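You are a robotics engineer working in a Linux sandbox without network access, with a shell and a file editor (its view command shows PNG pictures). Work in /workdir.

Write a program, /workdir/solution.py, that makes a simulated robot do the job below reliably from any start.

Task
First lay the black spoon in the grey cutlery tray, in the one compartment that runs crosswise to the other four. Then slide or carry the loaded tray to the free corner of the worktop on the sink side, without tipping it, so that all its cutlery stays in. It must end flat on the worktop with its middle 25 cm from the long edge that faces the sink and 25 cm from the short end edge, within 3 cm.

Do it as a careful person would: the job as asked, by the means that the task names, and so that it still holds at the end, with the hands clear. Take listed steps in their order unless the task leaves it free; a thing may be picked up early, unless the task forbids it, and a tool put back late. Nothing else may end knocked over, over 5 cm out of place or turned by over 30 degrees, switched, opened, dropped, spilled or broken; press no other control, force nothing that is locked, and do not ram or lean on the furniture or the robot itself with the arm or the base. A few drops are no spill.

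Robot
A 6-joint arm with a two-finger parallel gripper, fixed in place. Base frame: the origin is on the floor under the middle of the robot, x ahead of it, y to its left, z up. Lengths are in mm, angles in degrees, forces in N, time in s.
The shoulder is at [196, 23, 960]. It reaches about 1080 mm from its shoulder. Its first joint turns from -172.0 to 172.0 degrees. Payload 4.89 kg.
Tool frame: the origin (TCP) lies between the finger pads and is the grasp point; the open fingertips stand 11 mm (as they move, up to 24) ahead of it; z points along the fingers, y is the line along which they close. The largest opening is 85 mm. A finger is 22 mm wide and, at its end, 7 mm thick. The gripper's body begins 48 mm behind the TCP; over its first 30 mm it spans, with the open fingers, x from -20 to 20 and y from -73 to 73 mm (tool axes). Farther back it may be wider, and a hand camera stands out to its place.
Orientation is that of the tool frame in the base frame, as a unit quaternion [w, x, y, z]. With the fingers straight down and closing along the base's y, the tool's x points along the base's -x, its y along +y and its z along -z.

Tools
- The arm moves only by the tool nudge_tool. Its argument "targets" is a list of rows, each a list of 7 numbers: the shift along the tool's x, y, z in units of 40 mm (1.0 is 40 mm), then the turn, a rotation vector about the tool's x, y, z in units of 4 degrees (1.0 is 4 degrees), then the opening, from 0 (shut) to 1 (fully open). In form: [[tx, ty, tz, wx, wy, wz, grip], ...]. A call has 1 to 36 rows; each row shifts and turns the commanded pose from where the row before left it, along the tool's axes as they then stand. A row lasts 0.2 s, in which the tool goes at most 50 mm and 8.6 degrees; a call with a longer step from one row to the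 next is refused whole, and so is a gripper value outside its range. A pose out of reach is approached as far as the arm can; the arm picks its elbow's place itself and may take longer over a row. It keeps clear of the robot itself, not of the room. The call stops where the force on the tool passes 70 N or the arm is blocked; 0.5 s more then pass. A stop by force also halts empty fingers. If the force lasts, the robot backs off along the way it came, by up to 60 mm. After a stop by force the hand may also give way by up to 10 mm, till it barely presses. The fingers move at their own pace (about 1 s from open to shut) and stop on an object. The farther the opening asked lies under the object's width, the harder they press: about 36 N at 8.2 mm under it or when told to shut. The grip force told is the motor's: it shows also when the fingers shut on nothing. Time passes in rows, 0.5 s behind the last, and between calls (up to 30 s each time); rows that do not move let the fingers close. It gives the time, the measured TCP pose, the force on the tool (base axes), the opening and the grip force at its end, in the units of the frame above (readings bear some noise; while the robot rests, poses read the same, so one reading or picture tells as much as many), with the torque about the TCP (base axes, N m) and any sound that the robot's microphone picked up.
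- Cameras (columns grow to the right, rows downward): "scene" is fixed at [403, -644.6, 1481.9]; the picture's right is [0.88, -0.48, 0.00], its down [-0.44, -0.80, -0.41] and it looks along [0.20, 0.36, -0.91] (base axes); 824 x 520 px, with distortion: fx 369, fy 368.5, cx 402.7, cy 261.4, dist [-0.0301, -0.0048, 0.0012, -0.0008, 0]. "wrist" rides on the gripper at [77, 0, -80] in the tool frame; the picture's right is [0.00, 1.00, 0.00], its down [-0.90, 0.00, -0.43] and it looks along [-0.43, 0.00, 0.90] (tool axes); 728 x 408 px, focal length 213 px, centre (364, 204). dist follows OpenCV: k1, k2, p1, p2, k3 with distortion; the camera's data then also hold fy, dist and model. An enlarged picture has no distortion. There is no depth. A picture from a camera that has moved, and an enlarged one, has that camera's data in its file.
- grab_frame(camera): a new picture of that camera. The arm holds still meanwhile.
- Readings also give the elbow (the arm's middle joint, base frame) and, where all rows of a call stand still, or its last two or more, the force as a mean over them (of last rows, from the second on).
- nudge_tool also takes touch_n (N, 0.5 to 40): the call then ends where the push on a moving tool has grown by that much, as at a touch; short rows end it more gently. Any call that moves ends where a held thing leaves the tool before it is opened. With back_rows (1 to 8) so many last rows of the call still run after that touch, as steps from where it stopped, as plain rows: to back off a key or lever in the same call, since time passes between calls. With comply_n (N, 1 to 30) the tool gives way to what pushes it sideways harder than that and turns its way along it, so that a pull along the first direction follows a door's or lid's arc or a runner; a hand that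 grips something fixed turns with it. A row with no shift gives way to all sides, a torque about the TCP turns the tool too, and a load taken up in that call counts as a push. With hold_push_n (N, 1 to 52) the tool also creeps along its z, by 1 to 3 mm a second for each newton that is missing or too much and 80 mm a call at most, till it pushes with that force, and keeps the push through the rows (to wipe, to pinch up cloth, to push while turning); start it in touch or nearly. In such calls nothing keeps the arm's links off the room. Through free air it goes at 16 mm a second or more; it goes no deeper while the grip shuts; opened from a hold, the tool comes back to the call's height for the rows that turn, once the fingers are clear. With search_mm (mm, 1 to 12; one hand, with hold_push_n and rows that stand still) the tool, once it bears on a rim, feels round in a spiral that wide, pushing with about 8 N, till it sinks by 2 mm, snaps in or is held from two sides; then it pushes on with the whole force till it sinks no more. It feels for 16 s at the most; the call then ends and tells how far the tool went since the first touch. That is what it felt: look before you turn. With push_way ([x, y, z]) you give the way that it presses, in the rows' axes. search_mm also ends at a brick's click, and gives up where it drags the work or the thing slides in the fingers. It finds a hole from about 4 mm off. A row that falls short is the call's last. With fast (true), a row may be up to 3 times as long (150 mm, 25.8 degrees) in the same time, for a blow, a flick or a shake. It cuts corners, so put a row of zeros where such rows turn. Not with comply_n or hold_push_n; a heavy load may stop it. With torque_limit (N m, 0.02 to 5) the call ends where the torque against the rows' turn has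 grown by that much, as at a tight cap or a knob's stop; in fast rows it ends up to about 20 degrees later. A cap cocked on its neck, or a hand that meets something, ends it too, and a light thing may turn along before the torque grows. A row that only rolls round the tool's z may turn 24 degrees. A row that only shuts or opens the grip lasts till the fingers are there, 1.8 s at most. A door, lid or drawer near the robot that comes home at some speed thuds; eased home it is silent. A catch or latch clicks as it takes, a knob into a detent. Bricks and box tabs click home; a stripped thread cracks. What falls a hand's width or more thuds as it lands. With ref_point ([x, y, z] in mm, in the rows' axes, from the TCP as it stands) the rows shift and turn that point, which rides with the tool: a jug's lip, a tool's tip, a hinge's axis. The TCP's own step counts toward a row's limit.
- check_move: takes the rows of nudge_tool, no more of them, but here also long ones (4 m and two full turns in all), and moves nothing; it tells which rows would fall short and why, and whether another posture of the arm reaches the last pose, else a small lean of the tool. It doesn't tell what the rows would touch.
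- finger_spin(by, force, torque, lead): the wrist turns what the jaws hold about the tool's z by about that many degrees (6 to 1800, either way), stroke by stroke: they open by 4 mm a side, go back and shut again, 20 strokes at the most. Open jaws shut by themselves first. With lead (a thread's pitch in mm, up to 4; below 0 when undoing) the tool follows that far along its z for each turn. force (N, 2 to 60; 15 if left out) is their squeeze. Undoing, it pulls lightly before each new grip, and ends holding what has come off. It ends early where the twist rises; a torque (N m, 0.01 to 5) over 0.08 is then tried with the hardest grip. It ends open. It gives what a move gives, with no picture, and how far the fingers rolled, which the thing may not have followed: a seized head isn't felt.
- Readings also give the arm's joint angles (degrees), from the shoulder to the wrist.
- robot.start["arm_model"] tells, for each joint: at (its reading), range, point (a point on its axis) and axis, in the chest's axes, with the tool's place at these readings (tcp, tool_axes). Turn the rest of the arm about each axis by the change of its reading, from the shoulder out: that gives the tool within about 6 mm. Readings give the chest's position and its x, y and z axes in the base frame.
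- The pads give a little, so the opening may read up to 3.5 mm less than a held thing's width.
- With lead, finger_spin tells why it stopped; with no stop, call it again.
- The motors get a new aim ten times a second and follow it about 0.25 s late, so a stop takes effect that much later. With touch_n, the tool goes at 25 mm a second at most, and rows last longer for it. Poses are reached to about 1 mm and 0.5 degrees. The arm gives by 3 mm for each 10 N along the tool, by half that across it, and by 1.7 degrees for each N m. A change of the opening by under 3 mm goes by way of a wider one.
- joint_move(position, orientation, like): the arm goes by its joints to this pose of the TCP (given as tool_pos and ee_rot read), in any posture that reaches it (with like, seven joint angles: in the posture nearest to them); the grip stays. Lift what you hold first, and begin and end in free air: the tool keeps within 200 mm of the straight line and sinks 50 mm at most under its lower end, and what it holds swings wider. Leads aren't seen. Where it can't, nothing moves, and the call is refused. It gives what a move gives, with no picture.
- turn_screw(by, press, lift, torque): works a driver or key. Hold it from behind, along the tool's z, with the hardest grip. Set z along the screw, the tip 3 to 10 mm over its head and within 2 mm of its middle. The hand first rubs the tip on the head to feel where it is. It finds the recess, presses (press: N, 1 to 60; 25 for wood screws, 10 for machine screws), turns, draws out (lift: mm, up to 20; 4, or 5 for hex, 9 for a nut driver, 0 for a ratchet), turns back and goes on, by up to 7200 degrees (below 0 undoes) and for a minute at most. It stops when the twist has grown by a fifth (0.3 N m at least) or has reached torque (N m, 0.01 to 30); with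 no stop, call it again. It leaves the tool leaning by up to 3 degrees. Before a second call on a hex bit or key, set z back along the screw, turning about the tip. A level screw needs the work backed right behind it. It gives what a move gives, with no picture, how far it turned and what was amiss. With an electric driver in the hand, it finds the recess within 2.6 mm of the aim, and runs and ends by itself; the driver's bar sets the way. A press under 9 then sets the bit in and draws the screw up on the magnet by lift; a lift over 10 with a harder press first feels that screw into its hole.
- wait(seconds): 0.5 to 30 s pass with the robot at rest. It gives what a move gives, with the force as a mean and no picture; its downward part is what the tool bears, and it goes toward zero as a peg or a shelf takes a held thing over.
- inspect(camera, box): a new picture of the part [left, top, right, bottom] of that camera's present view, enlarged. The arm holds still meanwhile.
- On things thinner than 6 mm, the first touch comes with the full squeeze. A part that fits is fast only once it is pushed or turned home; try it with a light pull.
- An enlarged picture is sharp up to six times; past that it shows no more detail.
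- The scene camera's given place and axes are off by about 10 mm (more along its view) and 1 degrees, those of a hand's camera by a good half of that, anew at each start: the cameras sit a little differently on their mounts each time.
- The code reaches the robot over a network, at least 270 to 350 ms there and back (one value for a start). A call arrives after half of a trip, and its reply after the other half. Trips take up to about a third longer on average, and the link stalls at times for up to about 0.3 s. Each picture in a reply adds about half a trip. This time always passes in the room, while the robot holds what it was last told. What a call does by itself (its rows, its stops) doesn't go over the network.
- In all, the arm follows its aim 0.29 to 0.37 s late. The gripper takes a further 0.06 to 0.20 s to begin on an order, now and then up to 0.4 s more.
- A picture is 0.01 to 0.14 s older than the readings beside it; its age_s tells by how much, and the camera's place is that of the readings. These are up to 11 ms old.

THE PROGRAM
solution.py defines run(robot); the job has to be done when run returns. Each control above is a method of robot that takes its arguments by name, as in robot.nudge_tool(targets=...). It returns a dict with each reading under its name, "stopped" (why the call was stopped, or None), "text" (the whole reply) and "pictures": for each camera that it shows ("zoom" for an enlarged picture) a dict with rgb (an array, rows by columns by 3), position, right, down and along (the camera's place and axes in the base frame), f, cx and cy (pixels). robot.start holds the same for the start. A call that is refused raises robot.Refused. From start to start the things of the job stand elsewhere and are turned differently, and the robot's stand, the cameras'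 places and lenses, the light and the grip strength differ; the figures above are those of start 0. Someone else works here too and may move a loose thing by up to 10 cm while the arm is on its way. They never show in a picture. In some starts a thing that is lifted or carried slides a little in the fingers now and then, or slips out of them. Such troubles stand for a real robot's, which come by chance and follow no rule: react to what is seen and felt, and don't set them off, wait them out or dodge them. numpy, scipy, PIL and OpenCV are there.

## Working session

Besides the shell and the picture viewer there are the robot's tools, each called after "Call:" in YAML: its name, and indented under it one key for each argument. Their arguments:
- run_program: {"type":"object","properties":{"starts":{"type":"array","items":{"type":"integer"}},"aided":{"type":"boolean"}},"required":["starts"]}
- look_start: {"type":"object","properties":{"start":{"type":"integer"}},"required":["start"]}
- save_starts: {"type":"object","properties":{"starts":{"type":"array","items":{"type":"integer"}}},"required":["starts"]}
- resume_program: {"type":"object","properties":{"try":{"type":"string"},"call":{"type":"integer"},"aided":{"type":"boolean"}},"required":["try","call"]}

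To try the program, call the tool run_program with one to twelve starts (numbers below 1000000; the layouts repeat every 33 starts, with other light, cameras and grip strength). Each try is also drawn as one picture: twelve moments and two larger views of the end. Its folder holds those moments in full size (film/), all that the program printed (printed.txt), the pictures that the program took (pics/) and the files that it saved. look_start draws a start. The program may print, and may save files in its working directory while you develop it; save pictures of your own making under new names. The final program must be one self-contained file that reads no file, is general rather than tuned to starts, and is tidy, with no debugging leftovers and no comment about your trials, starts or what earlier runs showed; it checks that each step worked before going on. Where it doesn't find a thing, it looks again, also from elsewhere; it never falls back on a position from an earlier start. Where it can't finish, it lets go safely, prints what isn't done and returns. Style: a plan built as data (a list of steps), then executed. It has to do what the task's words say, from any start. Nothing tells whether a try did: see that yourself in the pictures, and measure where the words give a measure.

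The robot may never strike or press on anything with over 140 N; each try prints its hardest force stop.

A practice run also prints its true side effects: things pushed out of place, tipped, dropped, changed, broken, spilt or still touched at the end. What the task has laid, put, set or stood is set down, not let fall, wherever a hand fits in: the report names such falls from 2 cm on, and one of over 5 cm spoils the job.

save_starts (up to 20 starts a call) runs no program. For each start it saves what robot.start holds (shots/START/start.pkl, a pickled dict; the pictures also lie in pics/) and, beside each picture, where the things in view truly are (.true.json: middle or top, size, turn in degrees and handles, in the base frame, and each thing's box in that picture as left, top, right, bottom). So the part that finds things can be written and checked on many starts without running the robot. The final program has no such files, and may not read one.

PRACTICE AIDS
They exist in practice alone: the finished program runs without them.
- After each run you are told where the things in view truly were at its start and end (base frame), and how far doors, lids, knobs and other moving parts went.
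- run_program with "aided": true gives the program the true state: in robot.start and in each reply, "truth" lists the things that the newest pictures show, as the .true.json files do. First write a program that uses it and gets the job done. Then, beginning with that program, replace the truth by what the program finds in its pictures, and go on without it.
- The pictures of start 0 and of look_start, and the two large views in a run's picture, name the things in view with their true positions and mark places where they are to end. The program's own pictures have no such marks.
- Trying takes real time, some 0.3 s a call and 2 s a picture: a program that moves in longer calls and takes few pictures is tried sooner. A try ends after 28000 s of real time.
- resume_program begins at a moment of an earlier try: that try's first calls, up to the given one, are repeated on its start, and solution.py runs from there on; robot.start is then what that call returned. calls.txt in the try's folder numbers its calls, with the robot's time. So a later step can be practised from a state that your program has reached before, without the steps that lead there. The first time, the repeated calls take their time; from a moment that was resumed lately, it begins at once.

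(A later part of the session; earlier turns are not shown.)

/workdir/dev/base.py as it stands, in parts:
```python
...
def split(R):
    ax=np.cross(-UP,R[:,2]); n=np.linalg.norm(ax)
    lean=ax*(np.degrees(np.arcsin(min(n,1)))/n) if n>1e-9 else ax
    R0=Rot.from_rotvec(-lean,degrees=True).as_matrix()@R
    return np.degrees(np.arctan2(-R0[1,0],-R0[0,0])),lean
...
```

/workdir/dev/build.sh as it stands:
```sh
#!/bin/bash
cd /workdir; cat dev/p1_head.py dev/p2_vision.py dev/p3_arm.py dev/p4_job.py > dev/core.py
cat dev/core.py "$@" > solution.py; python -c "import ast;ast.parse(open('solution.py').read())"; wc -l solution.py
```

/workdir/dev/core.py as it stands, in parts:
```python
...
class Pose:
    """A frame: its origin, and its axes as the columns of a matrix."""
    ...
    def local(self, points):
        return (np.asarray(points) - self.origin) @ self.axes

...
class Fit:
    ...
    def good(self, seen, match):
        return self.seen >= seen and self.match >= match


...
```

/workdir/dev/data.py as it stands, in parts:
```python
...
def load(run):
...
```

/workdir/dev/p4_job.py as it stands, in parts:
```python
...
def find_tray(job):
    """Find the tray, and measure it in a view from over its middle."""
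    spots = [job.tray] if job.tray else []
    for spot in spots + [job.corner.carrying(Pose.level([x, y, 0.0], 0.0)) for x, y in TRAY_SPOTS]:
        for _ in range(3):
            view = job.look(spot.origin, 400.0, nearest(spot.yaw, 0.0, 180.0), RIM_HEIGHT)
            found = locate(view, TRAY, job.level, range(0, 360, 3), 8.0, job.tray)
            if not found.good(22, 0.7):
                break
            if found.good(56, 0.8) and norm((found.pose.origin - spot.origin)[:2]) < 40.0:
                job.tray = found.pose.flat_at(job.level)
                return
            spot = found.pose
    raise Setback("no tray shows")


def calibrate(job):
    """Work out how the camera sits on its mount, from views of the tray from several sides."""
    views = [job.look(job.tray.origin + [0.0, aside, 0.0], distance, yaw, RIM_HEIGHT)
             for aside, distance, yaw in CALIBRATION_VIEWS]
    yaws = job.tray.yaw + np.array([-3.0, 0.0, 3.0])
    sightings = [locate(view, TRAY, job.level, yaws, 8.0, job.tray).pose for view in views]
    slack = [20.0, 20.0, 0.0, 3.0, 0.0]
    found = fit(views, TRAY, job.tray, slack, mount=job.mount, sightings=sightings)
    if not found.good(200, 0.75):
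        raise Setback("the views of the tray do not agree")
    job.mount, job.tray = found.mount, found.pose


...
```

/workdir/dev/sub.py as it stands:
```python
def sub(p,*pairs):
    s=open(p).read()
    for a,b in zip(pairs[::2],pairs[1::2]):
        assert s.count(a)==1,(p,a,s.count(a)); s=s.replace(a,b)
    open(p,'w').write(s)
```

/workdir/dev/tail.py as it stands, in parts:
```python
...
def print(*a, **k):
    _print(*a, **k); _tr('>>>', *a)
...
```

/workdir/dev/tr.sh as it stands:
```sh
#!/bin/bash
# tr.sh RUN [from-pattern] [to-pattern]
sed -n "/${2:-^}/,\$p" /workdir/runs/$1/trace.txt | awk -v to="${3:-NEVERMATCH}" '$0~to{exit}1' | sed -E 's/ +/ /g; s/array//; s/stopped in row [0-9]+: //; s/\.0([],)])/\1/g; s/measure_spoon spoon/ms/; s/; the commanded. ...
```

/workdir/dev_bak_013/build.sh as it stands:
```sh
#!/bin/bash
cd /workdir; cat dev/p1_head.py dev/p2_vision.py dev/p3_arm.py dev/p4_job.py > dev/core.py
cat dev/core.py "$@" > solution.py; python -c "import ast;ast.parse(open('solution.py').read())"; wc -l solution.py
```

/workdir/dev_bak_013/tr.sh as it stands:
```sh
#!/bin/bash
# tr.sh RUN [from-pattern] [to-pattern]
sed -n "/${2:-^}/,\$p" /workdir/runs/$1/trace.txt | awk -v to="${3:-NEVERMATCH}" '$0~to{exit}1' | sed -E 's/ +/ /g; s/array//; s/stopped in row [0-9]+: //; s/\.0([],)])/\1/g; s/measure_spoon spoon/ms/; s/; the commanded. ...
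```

```bash
cd /workdir && python - <<'E'
import sys; sys.path.insert(0,'dev')
from sub import sub
sub('dev/p4_job.py','found.good(22, 0.7)','found.good(22, 0.65)','found.good(56, 0.8)','found.good(56, 0.75)','found.good(200, 0.75)','found.good(200, 0.7)')
E
dev/build.sh; python - <<'E'
import sys,glob,pickle; sys.path.insert(0,'dev')
from core import *
np.set_printoptions(precision=2,suppress=True,linewidth=200)
rows=[];keys=Counter();names=[]
for f in sorted(glob.glob('shots/*/start.pkl')):
    s=pickle.load(open(f,'rb')); p=s['pictures']['wrist']; keys[tuple(sorted(p))+(p['rgb'].shape,)]+=1
    w,x,y,z=s['ee_rot']; T=Pose(np.array(s['tool_pos']),Rotation.from_quat([x,y,z,w]).as_matrix())
    g=p['rgb'].astype(np.float32).mean(2); 
    noise=np.median(np.abs(g-cv2.medianBlur(g,3))[:200].ravel()+0.0); noise=np.std(np.clip((g-cv2.GaussianBlur(g,(0,0),1.5))[:200],-6,6))
    rows.append([p['f'],p['cx'],p['cy'],*T.local(p['position']),*(np.array(p['along'])@T.axes),*s['tool_pos'],*s['arm_model']['joints'][0]['point']] if 'joints' in s['arm_model'] else [p['f'],p['cx'],p['cy'],*T.local(p['position']),*(np.array(p['along'])@T.axes),*s['tool_pos']]); names.append(f.split('/')[1])
A=np.array(rows); print(len(A),keys); print(A.min(0)); print(A.max(0))
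for c in (0,3,4,5): o=np.argsort(A[:,c]); print(c,[names[i] for i in o[:3]],[names[i] for i in o[-3:]])
E
```

```text
1023 solution.py
194 Counter({('age_s', 'along', 'cx', 'cy', 'down', 'f', 'position', 'rgb', 'right', (408, 728, 3)): 194})
[ 212.6   364.    204.     74.     -1.    -80.     -0.43   -0.      0.9    23.6  -537.8  1140.5 ]
[ 212.6   364.    204.     79.4     1.    -75.3    -0.43    0.      0.9   617.2   187.8  1249.3 ]
0 ['0', '1', '10'] ['7', '8', '9']
3 ['2040', '28', '29'] ['2081', '2101', '2035']
4 ['2005', '2', '2122'] ['2105', '2065', '2151']
5 ['2028', '2096', '2073'] ['28', '2088', '2040']
```

```bash
cd /workdir && python - <<'E'
import sys,glob,pickle,os; sys.path.insert(0,'dev')
from core import *
ran={r.split('start')[1] for r in glob.glob('runs/*') if r[5:8]>='018'}
R=[]
for f in sorted(glob.glob('shots/*/start.pkl')):
    n=f.split('/')[1]; rgb=pickle.load(open(f,'rb'))['pictures']['wrist']['rgb'].astype(np.float32); g=rgb.mean(2)
    h=np.log(g+8); hp=np.abs(h-cv2.GaussianBlur(h,(0,0),2.)); blocks=cv2.blur(hp,(24,24))[12:200:12,12:-12:12]
    grain=np.percentile(blocks,15)
    def gm(s): b=cv2.GaussianBlur(g,(0,0),s) if s else g; return np.hypot(cv2.Sobel(b,cv2.CV_32F,1,0,ksize=1),cv2.Sobel(b,cv2.CV_32F,0,1,ksize=1))[250:]
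    sharp=np.percentile(gm(0),99.5)/np.percentile(gm(2.),99.5)
    m=rgb[300:].reshape(-1,3); m=np.percentile(m,20,axis=0)+1
    R.append((n,grain,sharp,np.log(m[2]/m[0]),np.log(m[1]**2/m[0]/m[2])))
for c,name in ((1,'grain'),(2,'sharp'),(3,'blue'),(4,'green')):
    o=sorted(R,key=lambda r:r[c]); fmt=lambda L:[(r[0]+'*'*(r[0] in ran),round(float(r[c]),3)) for r in L]
    print(name,'median',round(float(o[len(o)//2][c]),3),'\n  low',fmt(o[:7]),'\n  high',fmt(o[-7:]))
E
dev/build.sh dev/tail.py
```

```text
grain median 0.007 
  low [('29', 0.004), ('2044', 0.004), ('2032', 0.004), ('2118', 0.005), ('106*', 0.005), ('2094', 0.005), ('2033', 0.005)] 
  high [('2046', 0.013), ('2084', 0.013), ('2087', 0.014), ('23', 0.015), ('2108', 0.015), ('2068', 0.016), ('2073', 0.018)]
sharp median 2.731 
  low [('0*', 1.911), ('2037', 1.949), ('2033', 1.978), ('2014', 1.978), ('2143*', 2.026), ('2023*', 2.036), ('2118', 2.047)] 
  high [('2072*', 3.617), ('2157*', 3.62), ('3', 3.626), ('2070', 3.681), ('2050', 3.696), ('2004', 3.707), ('18', 3.764)]
blue median 0.035 
  low [('2074', -0.282), ('2147', -0.258), ('25', -0.249), ('2095', -0.214), ('2016*', -0.198), ('2059*', -0.179), ('2023*', -0.164)] 
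  high [('4', 0.203), ('2011', 0.226), ('0*', 0.239), ('2141', 0.245), ('2062', 0.251), ('10', 0.253), ('2029', 0.294)]
green median -0.008 
  low [('2056', -0.128), ('2046', -0.125), ('21', -0.114), ('2157*', -0.097), ('2051', -0.096), ('2126', -0.093), ('2073', -0.093)] 
  high [('2087', 0.077), ('2090', 0.08), ('2080', 0.082), ('2009', 0.084), ('2012', 0.088), ('2116', 0.093), ('2049', 0.124)]
1096 solution.py
```

Call:
run_program:
  starts: [158,2073,2068,2108,2037,2033,2074,2147,2029,2056,2046,2049]
  aided: true

```text
start 158: the program ran to its end; ended at 423 s after 161 calls; force stops 0; side effects: none; picture: runs/037_start158/film.png
truly, at the start (base frame, mm): black spoon middle [433.0, -447.0, 925.0], turned -106.0 degrees; tray top [667.0, -335.0, 918.0], turned 180.0 degrees; cutlery tray middle [667.0, -197.0, 939.0], turned 180.0 degrees; peninsula worktop top [765.0, -370.0, 914.0], turned 180.0 degrees
truly, at the end (base frame, mm): black spoon middle [594.0, 8.0, 929.0], turned 180.0 degrees; tray top [596.0, 12.0, 918.0], turned 180.0 degrees; cutlery tray middle [597.0, 150.0, 939.0], turned 180.0 degrees; peninsula worktop top [765.0, -370.0, 914.0], turned 180.0 degrees; fork middle [579.0, 183.0, 929.0], turned 90.0 degrees; dessert spoon middle [631.0, 183.0, 927.0], turned 90.0 degrees; fork middle [547.0, 183.0, 929.0], turned 90.0 degrees; plastic board middle [990.0, -80.0, 919.0], turned -88.0 degrees
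truly, parts that move: curry jar flip lid turns from 0 (shut) to 170 (open) degrees: 152 at the start, 152 to 152 on the way, 152 at the end; curry jar inner flap turns from 0 (shut) to 110 (open) degrees: -0 at the start, -0 to -0 on the way, -0 at the end; kitchen scale tare button slides from 0 (shut) to 2 (open) mm: -0 at the start, -0 to -0 on the way, -0 at the end
Could not carry the spoon to the tray: stopped in row 1: the held thing left the tool; the commanded pose is now the measured one
Could not carry the spoon to the tray: stopped in row 10: the held thing left the tool; the commanded pose is now the measured one
Could not carry the spoon to the tray: stopped in row 7: the held thing left the tool; the commanded pose is now the measured one
Could not lay the spoon in the compartment: the spoon met something above the compartment's floor
The tray's middle is 248 mm from the long edge and 249 mm from the end edge.
Done: the spoon lies in the crosswise compartment and the tray stands at the corner.

start 2073: the program ran to its end; ended at 214 s after 79 calls; force stops 0; side effects: none; picture: runs/037_start2073/film.png
truly, at the start (base frame, mm): black spoon middle [690.0, -602.0, 925.0], turned 174.0 degrees; tray top [751.0, -370.0, 918.0], turned 180.0 degrees; cutlery tray middle [751.0, -232.0, 939.0], turned 180.0 degrees; peninsula worktop top [815.0, -420.0, 914.0], turned 180.0 degrees
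truly, at the end (base frame, mm): black spoon middle [644.0, -39.0, 929.0], turned 179.0 degrees; tray top [647.0, -39.0, 918.0], turned 180.0 degrees; cutlery tray middle [648.0, 99.0, 939.0], turned 180.0 degrees; peninsula worktop top [815.0, -420.0, 914.0], turned 180.0 degrees; fork middle [630.0, 132.0, 929.0], turned 90.0 degrees; dessert spoon middle [683.0, 132.0, 927.0], turned 90.0 degrees; fork middle [598.0, 132.0, 929.0], turned 90.0 degrees; kitchen scale tare button middle [954.0, 187.0, 933.0], slid to -0.0 (shut 0.0, open 2.0); plastic board middle [1040.0, -130.0, 919.0], turned -88.0 degrees
truly, parts that move: kitchen scale tare button slides from 0 (shut) to 2 (open) mm: -0 at the start, -0 to -0 on the way, -0 at the end; curry jar flip lid turns from 0 (shut) to 170 (open) degrees: 152 at the start, 152 to 152 on the way, 152 at the end; curry jar inner flap turns from 0 (shut) to 110 (open) degrees: -0 at the start, -0 to -0 on the way, -0 at the end
The tray's middle is 249 mm from the long edge and 250 mm from the end edge.
Done: the spoon lies in the crosswise compartment and the tray stands at the corner.

start 2068: the program ran to its end; ended at 227 s after 80 calls; force stops 0; side effects: none; picture: runs/037_start2068/film.png
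truly, at the start (base frame, mm): black spoon middle [639.0, -781.0, 925.0], turned 95.0 degrees; tray top [667.0, -416.0, 918.0], turned 180.0 degrees; cutlery tray middle [667.0, -278.0, 939.0], turned 180.0 degrees; peninsula worktop top [765.0, -420.0, 914.0], turned 180.0 degrees; fork middle [617.0, -245.0, 929.0], turned 90.0 degrees
truly, at the end (base frame, mm): black spoon middle [599.0, -38.0, 929.0], turned 179.0 degrees; tray top [599.0, -36.0, 918.0], turned 179.0 degrees; cutlery tray middle [602.0, 102.0, 939.0], turned 179.0 degrees; peninsula worktop top [765.0, -420.0, 914.0], turned 180.0 degrees; dessert spoon middle [637.0, 134.0, 927.0], turned 89.0 degrees; fork middle [585.0, 135.0, 929.0], turned 89.0 degrees; fork middle [553.0, 136.0, 929.0], turned 89.0 degrees; plastic board middle [990.0, -130.0, 919.0], turned -88.0 degrees
truly, parts that move: curry jar flip lid turns from 0 (shut) to 170 (open) degrees: 152 at the start, 152 to 152 on the way, 152 at the end; curry jar inner flap turns from 0 (shut) to 110 (open) degrees: -0 at the start, -0 to -0 on the way, -0 at the end
The tray's middle is 253 mm from the long edge and 247 mm from the end edge.
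Done: the spoon lies in the crosswise compartment and the tray stands at the corner.

start 2108: the program ran to its end; ended at 255 s after 97 calls; force stops 0; side effects: none; picture: runs/037_start2108/film.png
truly, at the start (base frame, mm): black spoon middle [542.0, -666.0, 925.0], turned 145.0 degrees; tray top [551.0, -438.0, 918.0], turned 180.0 degrees; cutlery tray middle [551.0, -300.0, 939.0], turned 180.0 degrees; peninsula worktop top [765.0, -370.0, 914.0], turned 180.0 degrees; fork middle [501.0, -267.0, 929.0], turned 90.0 degrees; fork middle [533.0, -267.0, 929.0], turned 90.0 degrees; dessert spoon middle [585.0, -267.0, 927.0], turned 90.0 degrees
truly, at the end (base frame, mm): black spoon middle [594.0, 12.0, 929.0], turned -180.0 degrees; tray top [597.0, 12.0, 918.0], turned 180.0 degrees; cutlery tray middle [597.0, 150.0, 939.0], turned 180.0 degrees; peninsula worktop top [765.0, -370.0, 914.0], turned 180.0 degrees; fork middle [579.0, 183.0, 929.0], turned 90.0 degrees; dessert spoon middle [631.0, 183.0, 927.0], turned 90.0 degrees; fork middle [547.0, 183.0, 929.0], turned 90.0 degrees; kitchen scale tare button middle [904.0, 130.0, 933.0], slid to -0.0 (shut 0.0, open 2.0); plastic board middle [990.0, -80.0, 919.0], turned -88.0 degrees; kitchen scale middle [990.0, 185.0, 923.0], turned -90.0 degrees
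truly, parts that move: kitchen scale tare button slides from 0 (shut) to 2 (open) mm: -0 at the start, -0 to -0 on the way, -0 at the end
Could not grip the spoon: the spoon does not show where it was
The tray's middle is 249 mm from the long edge and 249 mm from the end edge.
Done: the spoon lies in the crosswise compartment and the tray stands at the corner.

start 2037: the program ran to its end; ended at 294 s after 106 calls; force stops 0; side effects: none; picture: runs/037_start2037/film.png
truly, at the start (base frame, mm): black spoon middle [530.0, -526.0, 925.0], turned -45.0 degrees; tray top [585.0, -381.0, 918.0], turned 180.0 degrees; cutlery tray middle [585.0, -243.0, 939.0], turned 180.0 degrees; peninsula worktop top [765.0, -420.0, 914.0], turned 180.0 degrees; dessert spoon middle [619.0, -210.0, 927.0], turned 90.0 degrees; fork middle [567.0, -210.0, 929.0], turned 90.0 degrees; fork middle [535.0, -210.0, 929.0], turned 90.0 degrees; kitchen scale tare button middle [904.0, 171.0, 933.0], slid to -0.0 (shut 0.0, open 2.0)
truly, at the end (base frame, mm): black spoon middle [595.0, -43.0, 929.0], turned 1.0 degrees; tray top [597.0, -41.0, 918.0], turned 180.0 degrees; cutlery tray middle [597.0, 97.0, 939.0], turned 180.0 degrees; peninsula worktop top [765.0, -420.0, 914.0], turned 180.0 degrees; fork middle [580.0, 131.0, 929.0], turned 90.0 degrees; dessert spoon middle [632.0, 130.0, 927.0], turned 90.0 degrees; fork middle [548.0, 131.0, 929.0], turned 90.0 degrees; kitchen scale tare button middle [904.0, 171.0, 933.0], slid to -0.0 (shut 0.0, open 2.0); plastic board middle [990.0, -130.0, 919.0], turned -88.0 degrees
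truly, parts that move: kitchen scale tare button slides from 0 (shut) to 2 (open) mm: -0 at the start, -0 to -0 on the way, -0 at the end
Could not carry the spoon to the tray: stopped in row 7: the held thing left the tool; the commanded pose is now the measured one
Could not grip the spoon: the spoon does not show where it was
The tray's middle is 248 mm from the long edge and 249 mm from the end edge.
Done: the spoon lies in the crosswise compartment and the tray stands at the corner.

start 2033: the program ran to its end; ended at 225 s after 79 calls; force stops 0; side effects: none; picture: runs/037_start2033/film.png
truly, at the start (base frame, mm): black spoon middle [500.0, -514.0, 925.0], turned -17.0 degrees; tray top [621.0, -320.0, 918.0], turned 180.0 degrees; cutlery tray middle [621.0, -182.0, 939.0], turned 180.0 degrees; peninsula worktop top [715.0, -370.0, 914.0], turned 180.0 degrees; fork middle [571.0, -149.0, 929.0], turned 90.0 degrees; fork middle [603.0, -149.0, 929.0], turned 90.0 degrees; dessert spoon middle [655.0, -149.0, 927.0], turned 90.0 degrees
truly, at the end (base frame, mm): black spoon middle [547.0, 10.0, 929.0], turned 1.0 degrees; tray top [549.0, 13.0, 918.0], turned 180.0 degrees; cutlery tray middle [549.0, 151.0, 939.0], turned 180.0 degrees; peninsula worktop top [715.0, -370.0, 914.0], turned 180.0 degrees; fork middle [531.0, 184.0, 929.0], turned 90.0 degrees; dessert spoon middle [583.0, 184.0, 927.0], turned 90.0 degrees; fork middle [499.0, 184.0, 929.0], turned 90.0 degrees; kitchen scale tare button middle [769.0, 165.0, 933.0], slid to -0.0 (shut 0.0, open 2.0); kitchen scale middle [855.0, 220.0, 923.0], turned -90.0 degrees; plastic board middle [940.0, -80.0, 919.0], turned -88.0 degrees
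truly, parts that move: kitchen scale tare button slides from 0 (shut) to 2 (open) mm: -0 at the start, -0 to -0 on the way, -0 at the end; curry jar flip lid turns from 0 (shut) to 170 (open) degrees: 152 at the start, 152 to 152 on the way, 152 at the end; curry jar inner flap turns from 0 (shut) to 110 (open) degrees: -0 at the start, -0 to -0 on the way, -0 at the end
The tray's middle is 250 mm from the long edge and 249 mm from the end edge.
Done: the spoon lies in the crosswise compartment and the tray stands at the corner.

start 2074: the program ran to its end; ended at 218 s after 81 calls; force stops 0; side effects: none; picture: runs/037_start2074/film.png
truly, at the start (base frame, mm): black spoon middle [587.0, -622.0, 925.0], turned 133.0 degrees; tray top [554.0, -447.0, 918.0], turned 180.0 degrees; cutlery tray middle [554.0, -309.0, 939.0], turned 180.0 degrees; peninsula worktop top [765.0, -370.0, 914.0], turned 180.0 degrees; fork middle [504.0, -276.0, 929.0], turned 90.0 degrees; fork middle [536.0, -276.0, 929.0], turned 90.0 degrees; dessert spoon middle [588.0, -276.0, 927.0], turned 90.0 degrees
truly, at the end (base frame, mm): black spoon middle [592.0, 12.0, 929.0], turned 179.0 degrees; tray top [597.0, 12.0, 918.0], turned 180.0 degrees; cutlery tray middle [598.0, 150.0, 939.0], turned 180.0 degrees; peninsula worktop top [765.0, -370.0, 914.0], turned 180.0 degrees; fork middle [580.0, 183.0, 929.0], turned 90.0 degrees; dessert spoon middle [632.0, 183.0, 927.0], turned 90.0 degrees; fork middle [548.0, 184.0, 929.0], turned 90.0 degrees; plastic board middle [990.0, -80.0, 919.0], turned -88.0 degrees
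The tray's middle is 248 mm from the long edge and 249 mm from the end edge.
Done: the spoon lies in the crosswise compartment and the tray stands at the corner.

start 2147: the program ran to its end; ended at 272 s after 96 calls; force stops 0; side effects: none; picture: runs/037_start2147/film.png
truly, at the start (base frame, mm): black spoon middle [636.0, -588.0, 925.0], turned 62.0 degrees; tray top [518.0, -393.0, 918.0], turned 180.0 degrees; cutlery tray middle [518.0, -255.0, 939.0], turned 180.0 degrees; peninsula worktop top [715.0, -370.0, 914.0], turned 180.0 degrees; dessert spoon middle [552.0, -222.0, 927.0], turned 90.0 degrees; fork middle [500.0, -222.0, 929.0], turned 90.0 degrees; fork middle [468.0, -222.0, 929.0], turned 90.0 degrees
truly, at the end (base frame, mm): black spoon middle [548.0, 9.0, 929.0], turned -3.0 degrees; tray top [552.0, 10.0, 918.0], turned 179.0 degrees; cutlery tray middle [555.0, 148.0, 939.0], turned 179.0 degrees; peninsula worktop top [715.0, -370.0, 914.0], turned 180.0 degrees; fork middle [538.0, 182.0, 929.0], turned 89.0 degrees; dessert spoon middle [590.0, 180.0, 927.0], turned 89.0 degrees; fork middle [506.0, 182.0, 929.0], turned 89.0 degrees; plastic board middle [940.0, -80.0, 919.0], turned -88.0 degrees
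truly, parts that move: curry jar flip lid turns from 0 (shut) to 170 (open) degrees: 152 at the start, 152 to 152 on the way, 152 at the end
Could not grip the spoon: the spoon does not show where it was
The tray's middle is 255 mm from the long edge and 249 mm from the end edge.
Done: the spoon lies in the crosswise compartment and the tray stands at the corner.

start 2029: the program ran to its end; ended at 227 s after 82 calls; force stops 0; side effects: none; picture: runs/037_start2029/film.png
truly, at the start (base frame, mm): black spoon middle [421.0, -605.0, 925.0], turned -151.0 degrees; tray top [483.0, -434.0, 918.0], turned -180.0 degrees; cutlery tray middle [483.0, -296.0, 939.0], turned -180.0 degrees; peninsula worktop top [765.0, -420.0, 914.0], turned 180.0 degrees; fork middle [433.0, -263.0, 929.0], turned 90.0 degrees; fork middle [465.0, -263.0, 929.0], turned 90.0 degrees; dessert spoon middle [517.0, -263.0, 927.0], turned 90.0 degrees
truly, at the end (base frame, mm): black spoon middle [600.0, -42.0, 929.0], turned -180.0 degrees; tray top [599.0, -42.0, 918.0], turned -180.0 degrees; cutlery tray middle [598.0, 96.0, 939.0], turned -180.0 degrees; peninsula worktop top [765.0, -420.0, 914.0], turned 180.0 degrees; dessert spoon middle [632.0, 129.0, 927.0], turned 90.0 degrees; fork middle [580.0, 129.0, 929.0], turned 90.0 degrees; fork middle [548.0, 129.0, 929.0], turned 90.0 degrees; kitchen scale tare button middle [814.0, 115.0, 933.0], slid to -0.0 (shut 0.0, open 2.0); kitchen scale middle [900.0, 170.0, 923.0], turned -90.0 degrees; plastic board middle [990.0, -130.0, 919.0], turned -88.0 degrees
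truly, parts that move: kitchen scale tare button slides from 0 (shut) to 2 (open) mm: -0 at the start, -0 to -0 on the way, -0 at the end
The tray's middle is 249 mm from the long edge and 252 mm from the end edge.
Done: the spoon lies in the crosswise compartment and the tray stands at the corner.

start 2056: the program ran to its end; ended at 236 s after 85 calls; force stops 0; side effects: none; picture: runs/037_start2056/film.png
truly, at the start (base frame, mm): black spoon middle [649.0, -640.0, 925.0], turned -160.0 degrees; tray top [669.0, -515.0, 918.0], turned 180.0 degrees; cutlery tray middle [669.0, -377.0, 939.0], turned 180.0 degrees; peninsula worktop top [715.0, -470.0, 914.0], turned 180.0 degrees
truly, at the end (base frame, mm): black spoon middle [545.0, -86.0, 929.0], turned 180.0 degrees; tray top [547.0, -87.0, 918.0], turned -180.0 degrees; cutlery tray middle [547.0, 51.0, 939.0], turned -180.0 degrees; peninsula worktop top [715.0, -470.0, 914.0], turned 180.0 degrees; fork middle [529.0, 84.0, 929.0], turned 90.0 degrees; dessert spoon middle [581.0, 84.0, 927.0], turned 90.0 degrees; fork middle [497.0, 84.0, 929.0], turned 90.0 degrees; kitchen scale tare button middle [854.0, 103.0, 933.0], slid to -0.0 (shut 0.0, open 2.0); plastic board middle [940.0, -180.0, 919.0], turned -88.0 degrees
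truly, parts that move: kitchen scale tare button slides from 0 (shut) to 2 (open) mm: -0 at the start, -0 to -0 on the way, -0 at the end; curry jar flip lid turns from 0 (shut) to 170 (open) degrees: 152 at the start, 152 to 152 on the way, 152 at the end; curry jar inner flap turns from 0 (shut) to 110 (open) degrees: -0 at the start, -0 to -0 on the way, -0 at the end
The tray's middle is 247 mm from the long edge and 249 mm from the end edge.
Done: the spoon lies in the crosswise compartment and the tray stands at the corner.

start 2046: the program ran to its end; ended at 240 s after 93 calls; force stops 0; side effects: none; picture: runs/037_start2046/film.png
truly, at the start (base frame, mm): black spoon middle [549.0, -566.0, 925.0], turned 11.0 degrees; tray top [672.0, -422.0, 918.0], turned 180.0 degrees; cutlery tray middle [672.0, -284.0, 939.0], turned 180.0 degrees; peninsula worktop top [815.0, -420.0, 914.0], turned 180.0 degrees
truly, at the end (base frame, mm): black spoon middle [643.0, -41.0, 929.0], turned -1.0 degrees; tray top [648.0, -39.0, 918.0], turned 180.0 degrees; cutlery tray middle [648.0, 99.0, 939.0], turned 180.0 degrees; peninsula worktop top [815.0, -420.0, 914.0], turned 180.0 degrees; fork middle [630.0, 132.0, 929.0], turned 90.0 degrees; dessert spoon middle [682.0, 132.0, 927.0], turned 90.0 degrees; fork middle [598.0, 133.0, 929.0], turned 90.0 degrees; kitchen scale tare button middle [954.0, 185.0, 933.0], slid to -0.0 (shut 0.0, open 2.0); plastic board middle [1040.0, -130.0, 919.0], turned -88.0 degrees
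truly, parts that move: kitchen scale tare button slides from 0 (shut) to 2 (open) mm: -0 at the start, -0 to -0 on the way, -0 at the end
Could not grip the spoon: the spoon does not show where it was
The tray's middle is 249 mm from the long edge and 250 mm from the end edge.
Done: the spoon lies in the crosswise compartment and the tray stands at the corner.

start 2049: the program ran to its end; ended at 227 s after 80 calls; force stops 0; side effects: none; picture: runs/037_start2049/film.png
truly, at the start (base frame, mm): black spoon middle [506.0, -703.0, 925.0], turned 48.0 degrees; tray top [579.0, -515.0, 918.0], turned 180.0 degrees; cutlery tray middle [579.0, -377.0, 939.0], turned 180.0 degrees; peninsula worktop top [815.0, -470.0, 914.0], turned 180.0 degrees; fork middle [529.0, -344.0, 929.0], turned 90.0 degrees; fork middle [561.0, -344.0, 929.0], turned 90.0 degrees; dessert spoon middle [613.0, -344.0, 927.0], turned 90.0 degrees
truly, at the end (base frame, mm): black spoon middle [638.0, -92.0, 929.0], turned -1.0 degrees; tray top [642.0, -92.0, 918.0], turned 180.0 degrees; cutlery tray middle [643.0, 46.0, 939.0], turned 180.0 degrees; peninsula worktop top [815.0, -470.0, 914.0], turned 180.0 degrees; fork middle [625.0, 80.0, 929.0], turned 90.0 degrees; dessert spoon middle [677.0, 79.0, 927.0], turned 90.0 degrees; fork middle [593.0, 80.0, 929.0], turned 90.0 degrees; plastic board middle [1040.0, -180.0, 919.0], turned -88.0 degrees
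truly, parts that move: kitchen scale tare button slides from 0 (shut) to 2 (open) mm: -0 at the start, -0 to -0 on the way, -0 at the end
The tray's middle is 244 mm from the long edge and 249 mm from the end edge.
Done: the spoon lies in the crosswise compartment and the tray stands at the corner.
```

```bash
cd /workdir; dev/tr.sh 037_start158 'calibrate the' 'look at the tray again' | grep -vE "^(measure the tray|choose a grip|find the spoon)|sight|locate tray"; echo; for r in runs/037_*; do echo -n "$r "; grep -E "locate tray" $r/trace.txt | awk '{print $NF}' | sort -n | head -1 | tr '\n' ' '; grep -E "locate corner" $r/trace.txt | awk '{print $NF}' | sort -n | head -1| tr '\n' ' '; grep "calibrate tray" $r/trace.txt | sed -E 's/ +/ /g; s/.*calibrate tray//' | tr '\n' ' '; grep " ms " $r/trace.txt | sed -E 's/.*\]\), ([0-9.]+),.*/\1/' | sort -n | head -1; done
```

```text
calibrate the hand camera t 34.8
 #7 calibrate tray [-0.9 -0.3 0.1 -0.1] 313 0.98 shift 16.5 [-8.4 -1. 11.7 -0.7 -0.7 -0.1]
measure the corner t 63.8
 #8 locate corner [-0.8 -1.5 0.1 -0.3] 20 1.0
 #12 ms ('spoon0', ([ 0.5, 2.6, -0.4, 0.2, 0. ]), 0.93, 0.82, 0)
 Grasp [5, 8, 30, 0, 0, 180]
grip the spoon t 99.2
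 #13 confirm spoon0 [ 0.3 -0.2 -0.4 -0.5 0. ] 26 1.0 shift 2.8 
 move [ 431.9 -452. 946.1] err [ 0.2 -1.5 1. ] F [0.1, 0, 0] w 30.0 t 120.2 
 #14 confirm spoon0 [ 0.6 -0.7 -0.4 -0.7 0. ] 16 1.0 shift 0.5 
 width 6.7
carry the spoon to the tray t 123.1
 move [ 660.8 -426.3 1020.1] err [-229.2 -27.1 -2.8] F [0.1, 0, 0.5] w 0.0 t 126.6 the held thing left th
>>> Could not carry the spoon to the tray: the held thing left the tool
 #18 ms ('spoon0', ([ 0.4, 2.2, -0.4, -0.3, 0. ]), 0.93, 0.84, 0)
 Grasp [5, 1, 30, 0, 0, 180]
grip the spoon t 144.3
 #19 confirm spoon0 [ 0.2 -0.7 -0.4 -1. 0. ] 24 1.0 shift 2.8 
 move [ 443.9 -419.5 939.1] err [ 0.1 -0.3 -1.3] F [0.2, -0.8, 0] w 29.9 t 167.1 
 #20 confirm spoon0 [-1.4 -0.5 -0.4 0.3 0. ] 12 1.0 shift 1.6 
 width 6.1
carry the spoon to the tray t 170.0
 move [ 660.9 -426.7 1019.7] err [-96.3 3. -4.4] F [-0.2, -0.1, -0.7] w 0.3 t 175.1 the held thing left t
>>> Could not carry the spoon to the tray: the held thing left the tool
 #24 ms ('spoon0', ([ 0.9, 0.2, -1.8, 0.1, 21. ]), 1, 0.83, 26.2)
 Grasp [20, 4, 20, 0, 0, 180]
grip the spoon t 191.3
 #25 confirm spoon0 [ 0.7 0.6 -1.8 1. 21. ] 26 1.0 shift 0.5 
 move [ 520.4 -410.1 959.8] err [-1. -0.3 1. ] F [-0.4, 0.3, 0.6] w 20.3 t 213.8 
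 #26 confirm spoon0 [ 1.5 -0.8 -1.8 -0. 21. ] 16 1.0 shift 1.7 
 width 5.6
carry the spoon to the tray t 216.6
 move [ 519.4 -410.4 1030.8] err [ 0.8 0.2 -0.8] F [0.2, 0.1, 0] w 0.3 t 218.9 the held thing left th
>>> Could not carry the spoon to the tray: the held thing left the tool
 #30 ms ('spoon0', ([ 2. , 1. , -0.3, 0.5, 21. ]), 0.97, 0.6, 28.7)
 Grasp [20, 1, 20, -6, 0, 180]
grip the spoon t 235.2
 #31 confirm spoon0 [ 1.7 -0.2 -0.3 -0.9 21. ] 24 1.0 shift 1.3 
 move [ 527.3 -405.3 959.8] err [0.7 1.4 1.5] F [-0.3, 0, 0.2] w 20.0 t 254.7 
 #32 confirm spoon0 [-0.1 0.9 -0.3 0.8 21. ] 16 1.0 shift 2.1 
 width 5.4
carry the spoon to the tray t 257.5
 #33 confirm tray [-1.5 0.1 0.1 0. ] 12 1.0 shift 0.8 
lay the spoon in the compartment t 265.8
 move [ 646.3 -336. 950.9] err [-0.1 -1.6 13. ] F [-0.5, 0, -0.3] w 2.6 t 270.8 the force on the tool
>>> Could not lay the spoon in the compartment: the spoon met something above the compartment's floor
 move [ 528. -403.9 961.3] err [ 0.5 0.2 18.5] F [-0.2, -0.8, 0.7] w 2.6 t 280.7 the force on the tool
 #37 ms ('spoon0', ([ 1.5, -0.8, -0.4, 0.4, 0. ]), 0.97, 0.69, 0)
 Grasp [5, 8, 30, 0, -5, 180]
grip the spoon t 298.4
 #38 confirm spoon0 [ 0.6 -0.8 -0.4 0.3 0. ] 24 1.0 shift 0.9 
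 move [ 552.7 -419.3 946.1] err [-0.1 -1.2 0.3] F [0.4, -0.1, 0.3] w 30.3 t 319.4 
 #39 confirm spoon0 [ 0.4 -0.7 -0.4 0.5 0. ] 16 1.0 shift 0.3 
 width 6.3
carry the spoon to the tray t 322.3
 #40 confirm tray [-1.7 -0.4 0.1 -0.1] 11 1.0 shift 0.9 
lay the spoon in the compartment t 328.9
 move [ 660.1 -336.4 950.1] err [ 0.1 -2.2 1.1] F [-0.6, -1, -0.7] w 6.3 t 334.5 
see the spoon in the compartment t 338.7
 #44 ms ('spoon0', ([ 0.4, -1.1, -0.4, -0. , 0. ]), 0.9, 0.71, 4)

runs/037_start158 0.94 1.0  [-0.9 -0.3 0.1 -0.1] 313 0.98 shift 16.5 [-8.4 -1. 11.7 -0.7 -0.7 -0.1] 0.9
runs/037_start2029 0.97 0.98  [-1.6 -0.1 -0.1 -0.1] 320 0.97 shift 10.0 [-6.5 -1. -7.3 0.6 0. 0.2] 0.9
runs/037_start2033 0.95 1.0  [-0.9 -0.6 -0.1 0. ] 310 0.98 shift 14.7 [-7.3 3.4 14.6 -0.6 0. 0.3] 0.97
runs/037_start2037 0.98 1.0  [-2.2 -0.8 -0.1 -0. ] 309 0.98 shift 5.9 [ 3.1 -4.6 9.4 -0.1 0.4 -0.3] 0.93
runs/037_start2046 0.97 1.0  [-0.5 -0. -0.1 -0. ] 318 0.97 shift 2.6 [-3.1 -1.3 -6. -0.1 0.3 0.3] 0.97
runs/037_start2049 0.97 0.97  [-2.1 -0.1 -0.1 -0. ] 324 0.98 shift 8.9 [-2.7 -6.4 -0.6 0. -0.4 -0.1] 0.95
runs/037_start2056 0.98 1.0  [-2.1 -0.4 0. 0. ] 318 0.99 shift 10.3 [ 3.8 1.2 -11.4 0.4 0.3 0. ] 0.93
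runs/037_start2068 0.97 1.0  [-1.8 -0.2 -0.2 -0. ] 317 0.97 shift 2.4 [-1.1 -7. -5.9 -1.1 0.4 -0.2] 0.95
runs/037_start2073 0.98 1.0  [-1.1 -0.3 0.1 0.2] 330 0.99 shift 8.3 [-9.3 5.8 -3.3 0.9 0.2 0. ] 0.72
runs/037_start2074 0.99 1.0  [-2. 0.1 -0.1 -0. ] 316 0.99 shift 10.4 [ 8.6 0. 2. -0.3 -0.1 0.6] 0.88
runs/037_start2108 0.97 1.0  [-0.9 0.1 -0.1 -0. ] 319 0.98 shift 2.4 [-6.8 -0.8 12.2 0.5 0.6 0.2] 0.85
runs/037_start2147 0.98 1.0  [-1.5 -0.2 -0.1 -0. ] 310 0.98 shift 2.8 [-1.5 -4.1 7.9 -0.1 -0.1 -0.4] 0.95
```

```bash
cd /workdir; dev/build.sh; awk 'length>100' solution.py; grep -nE "truth|open\(|debug|start [0-9]|TODO|_tr\(" solution.py; md5sum solution.py; cp solution.py dev/clean_038.py
```

```text
1023 solution.py
c21255fe02b3f343a1df7aed5f906ece  solution.py
```

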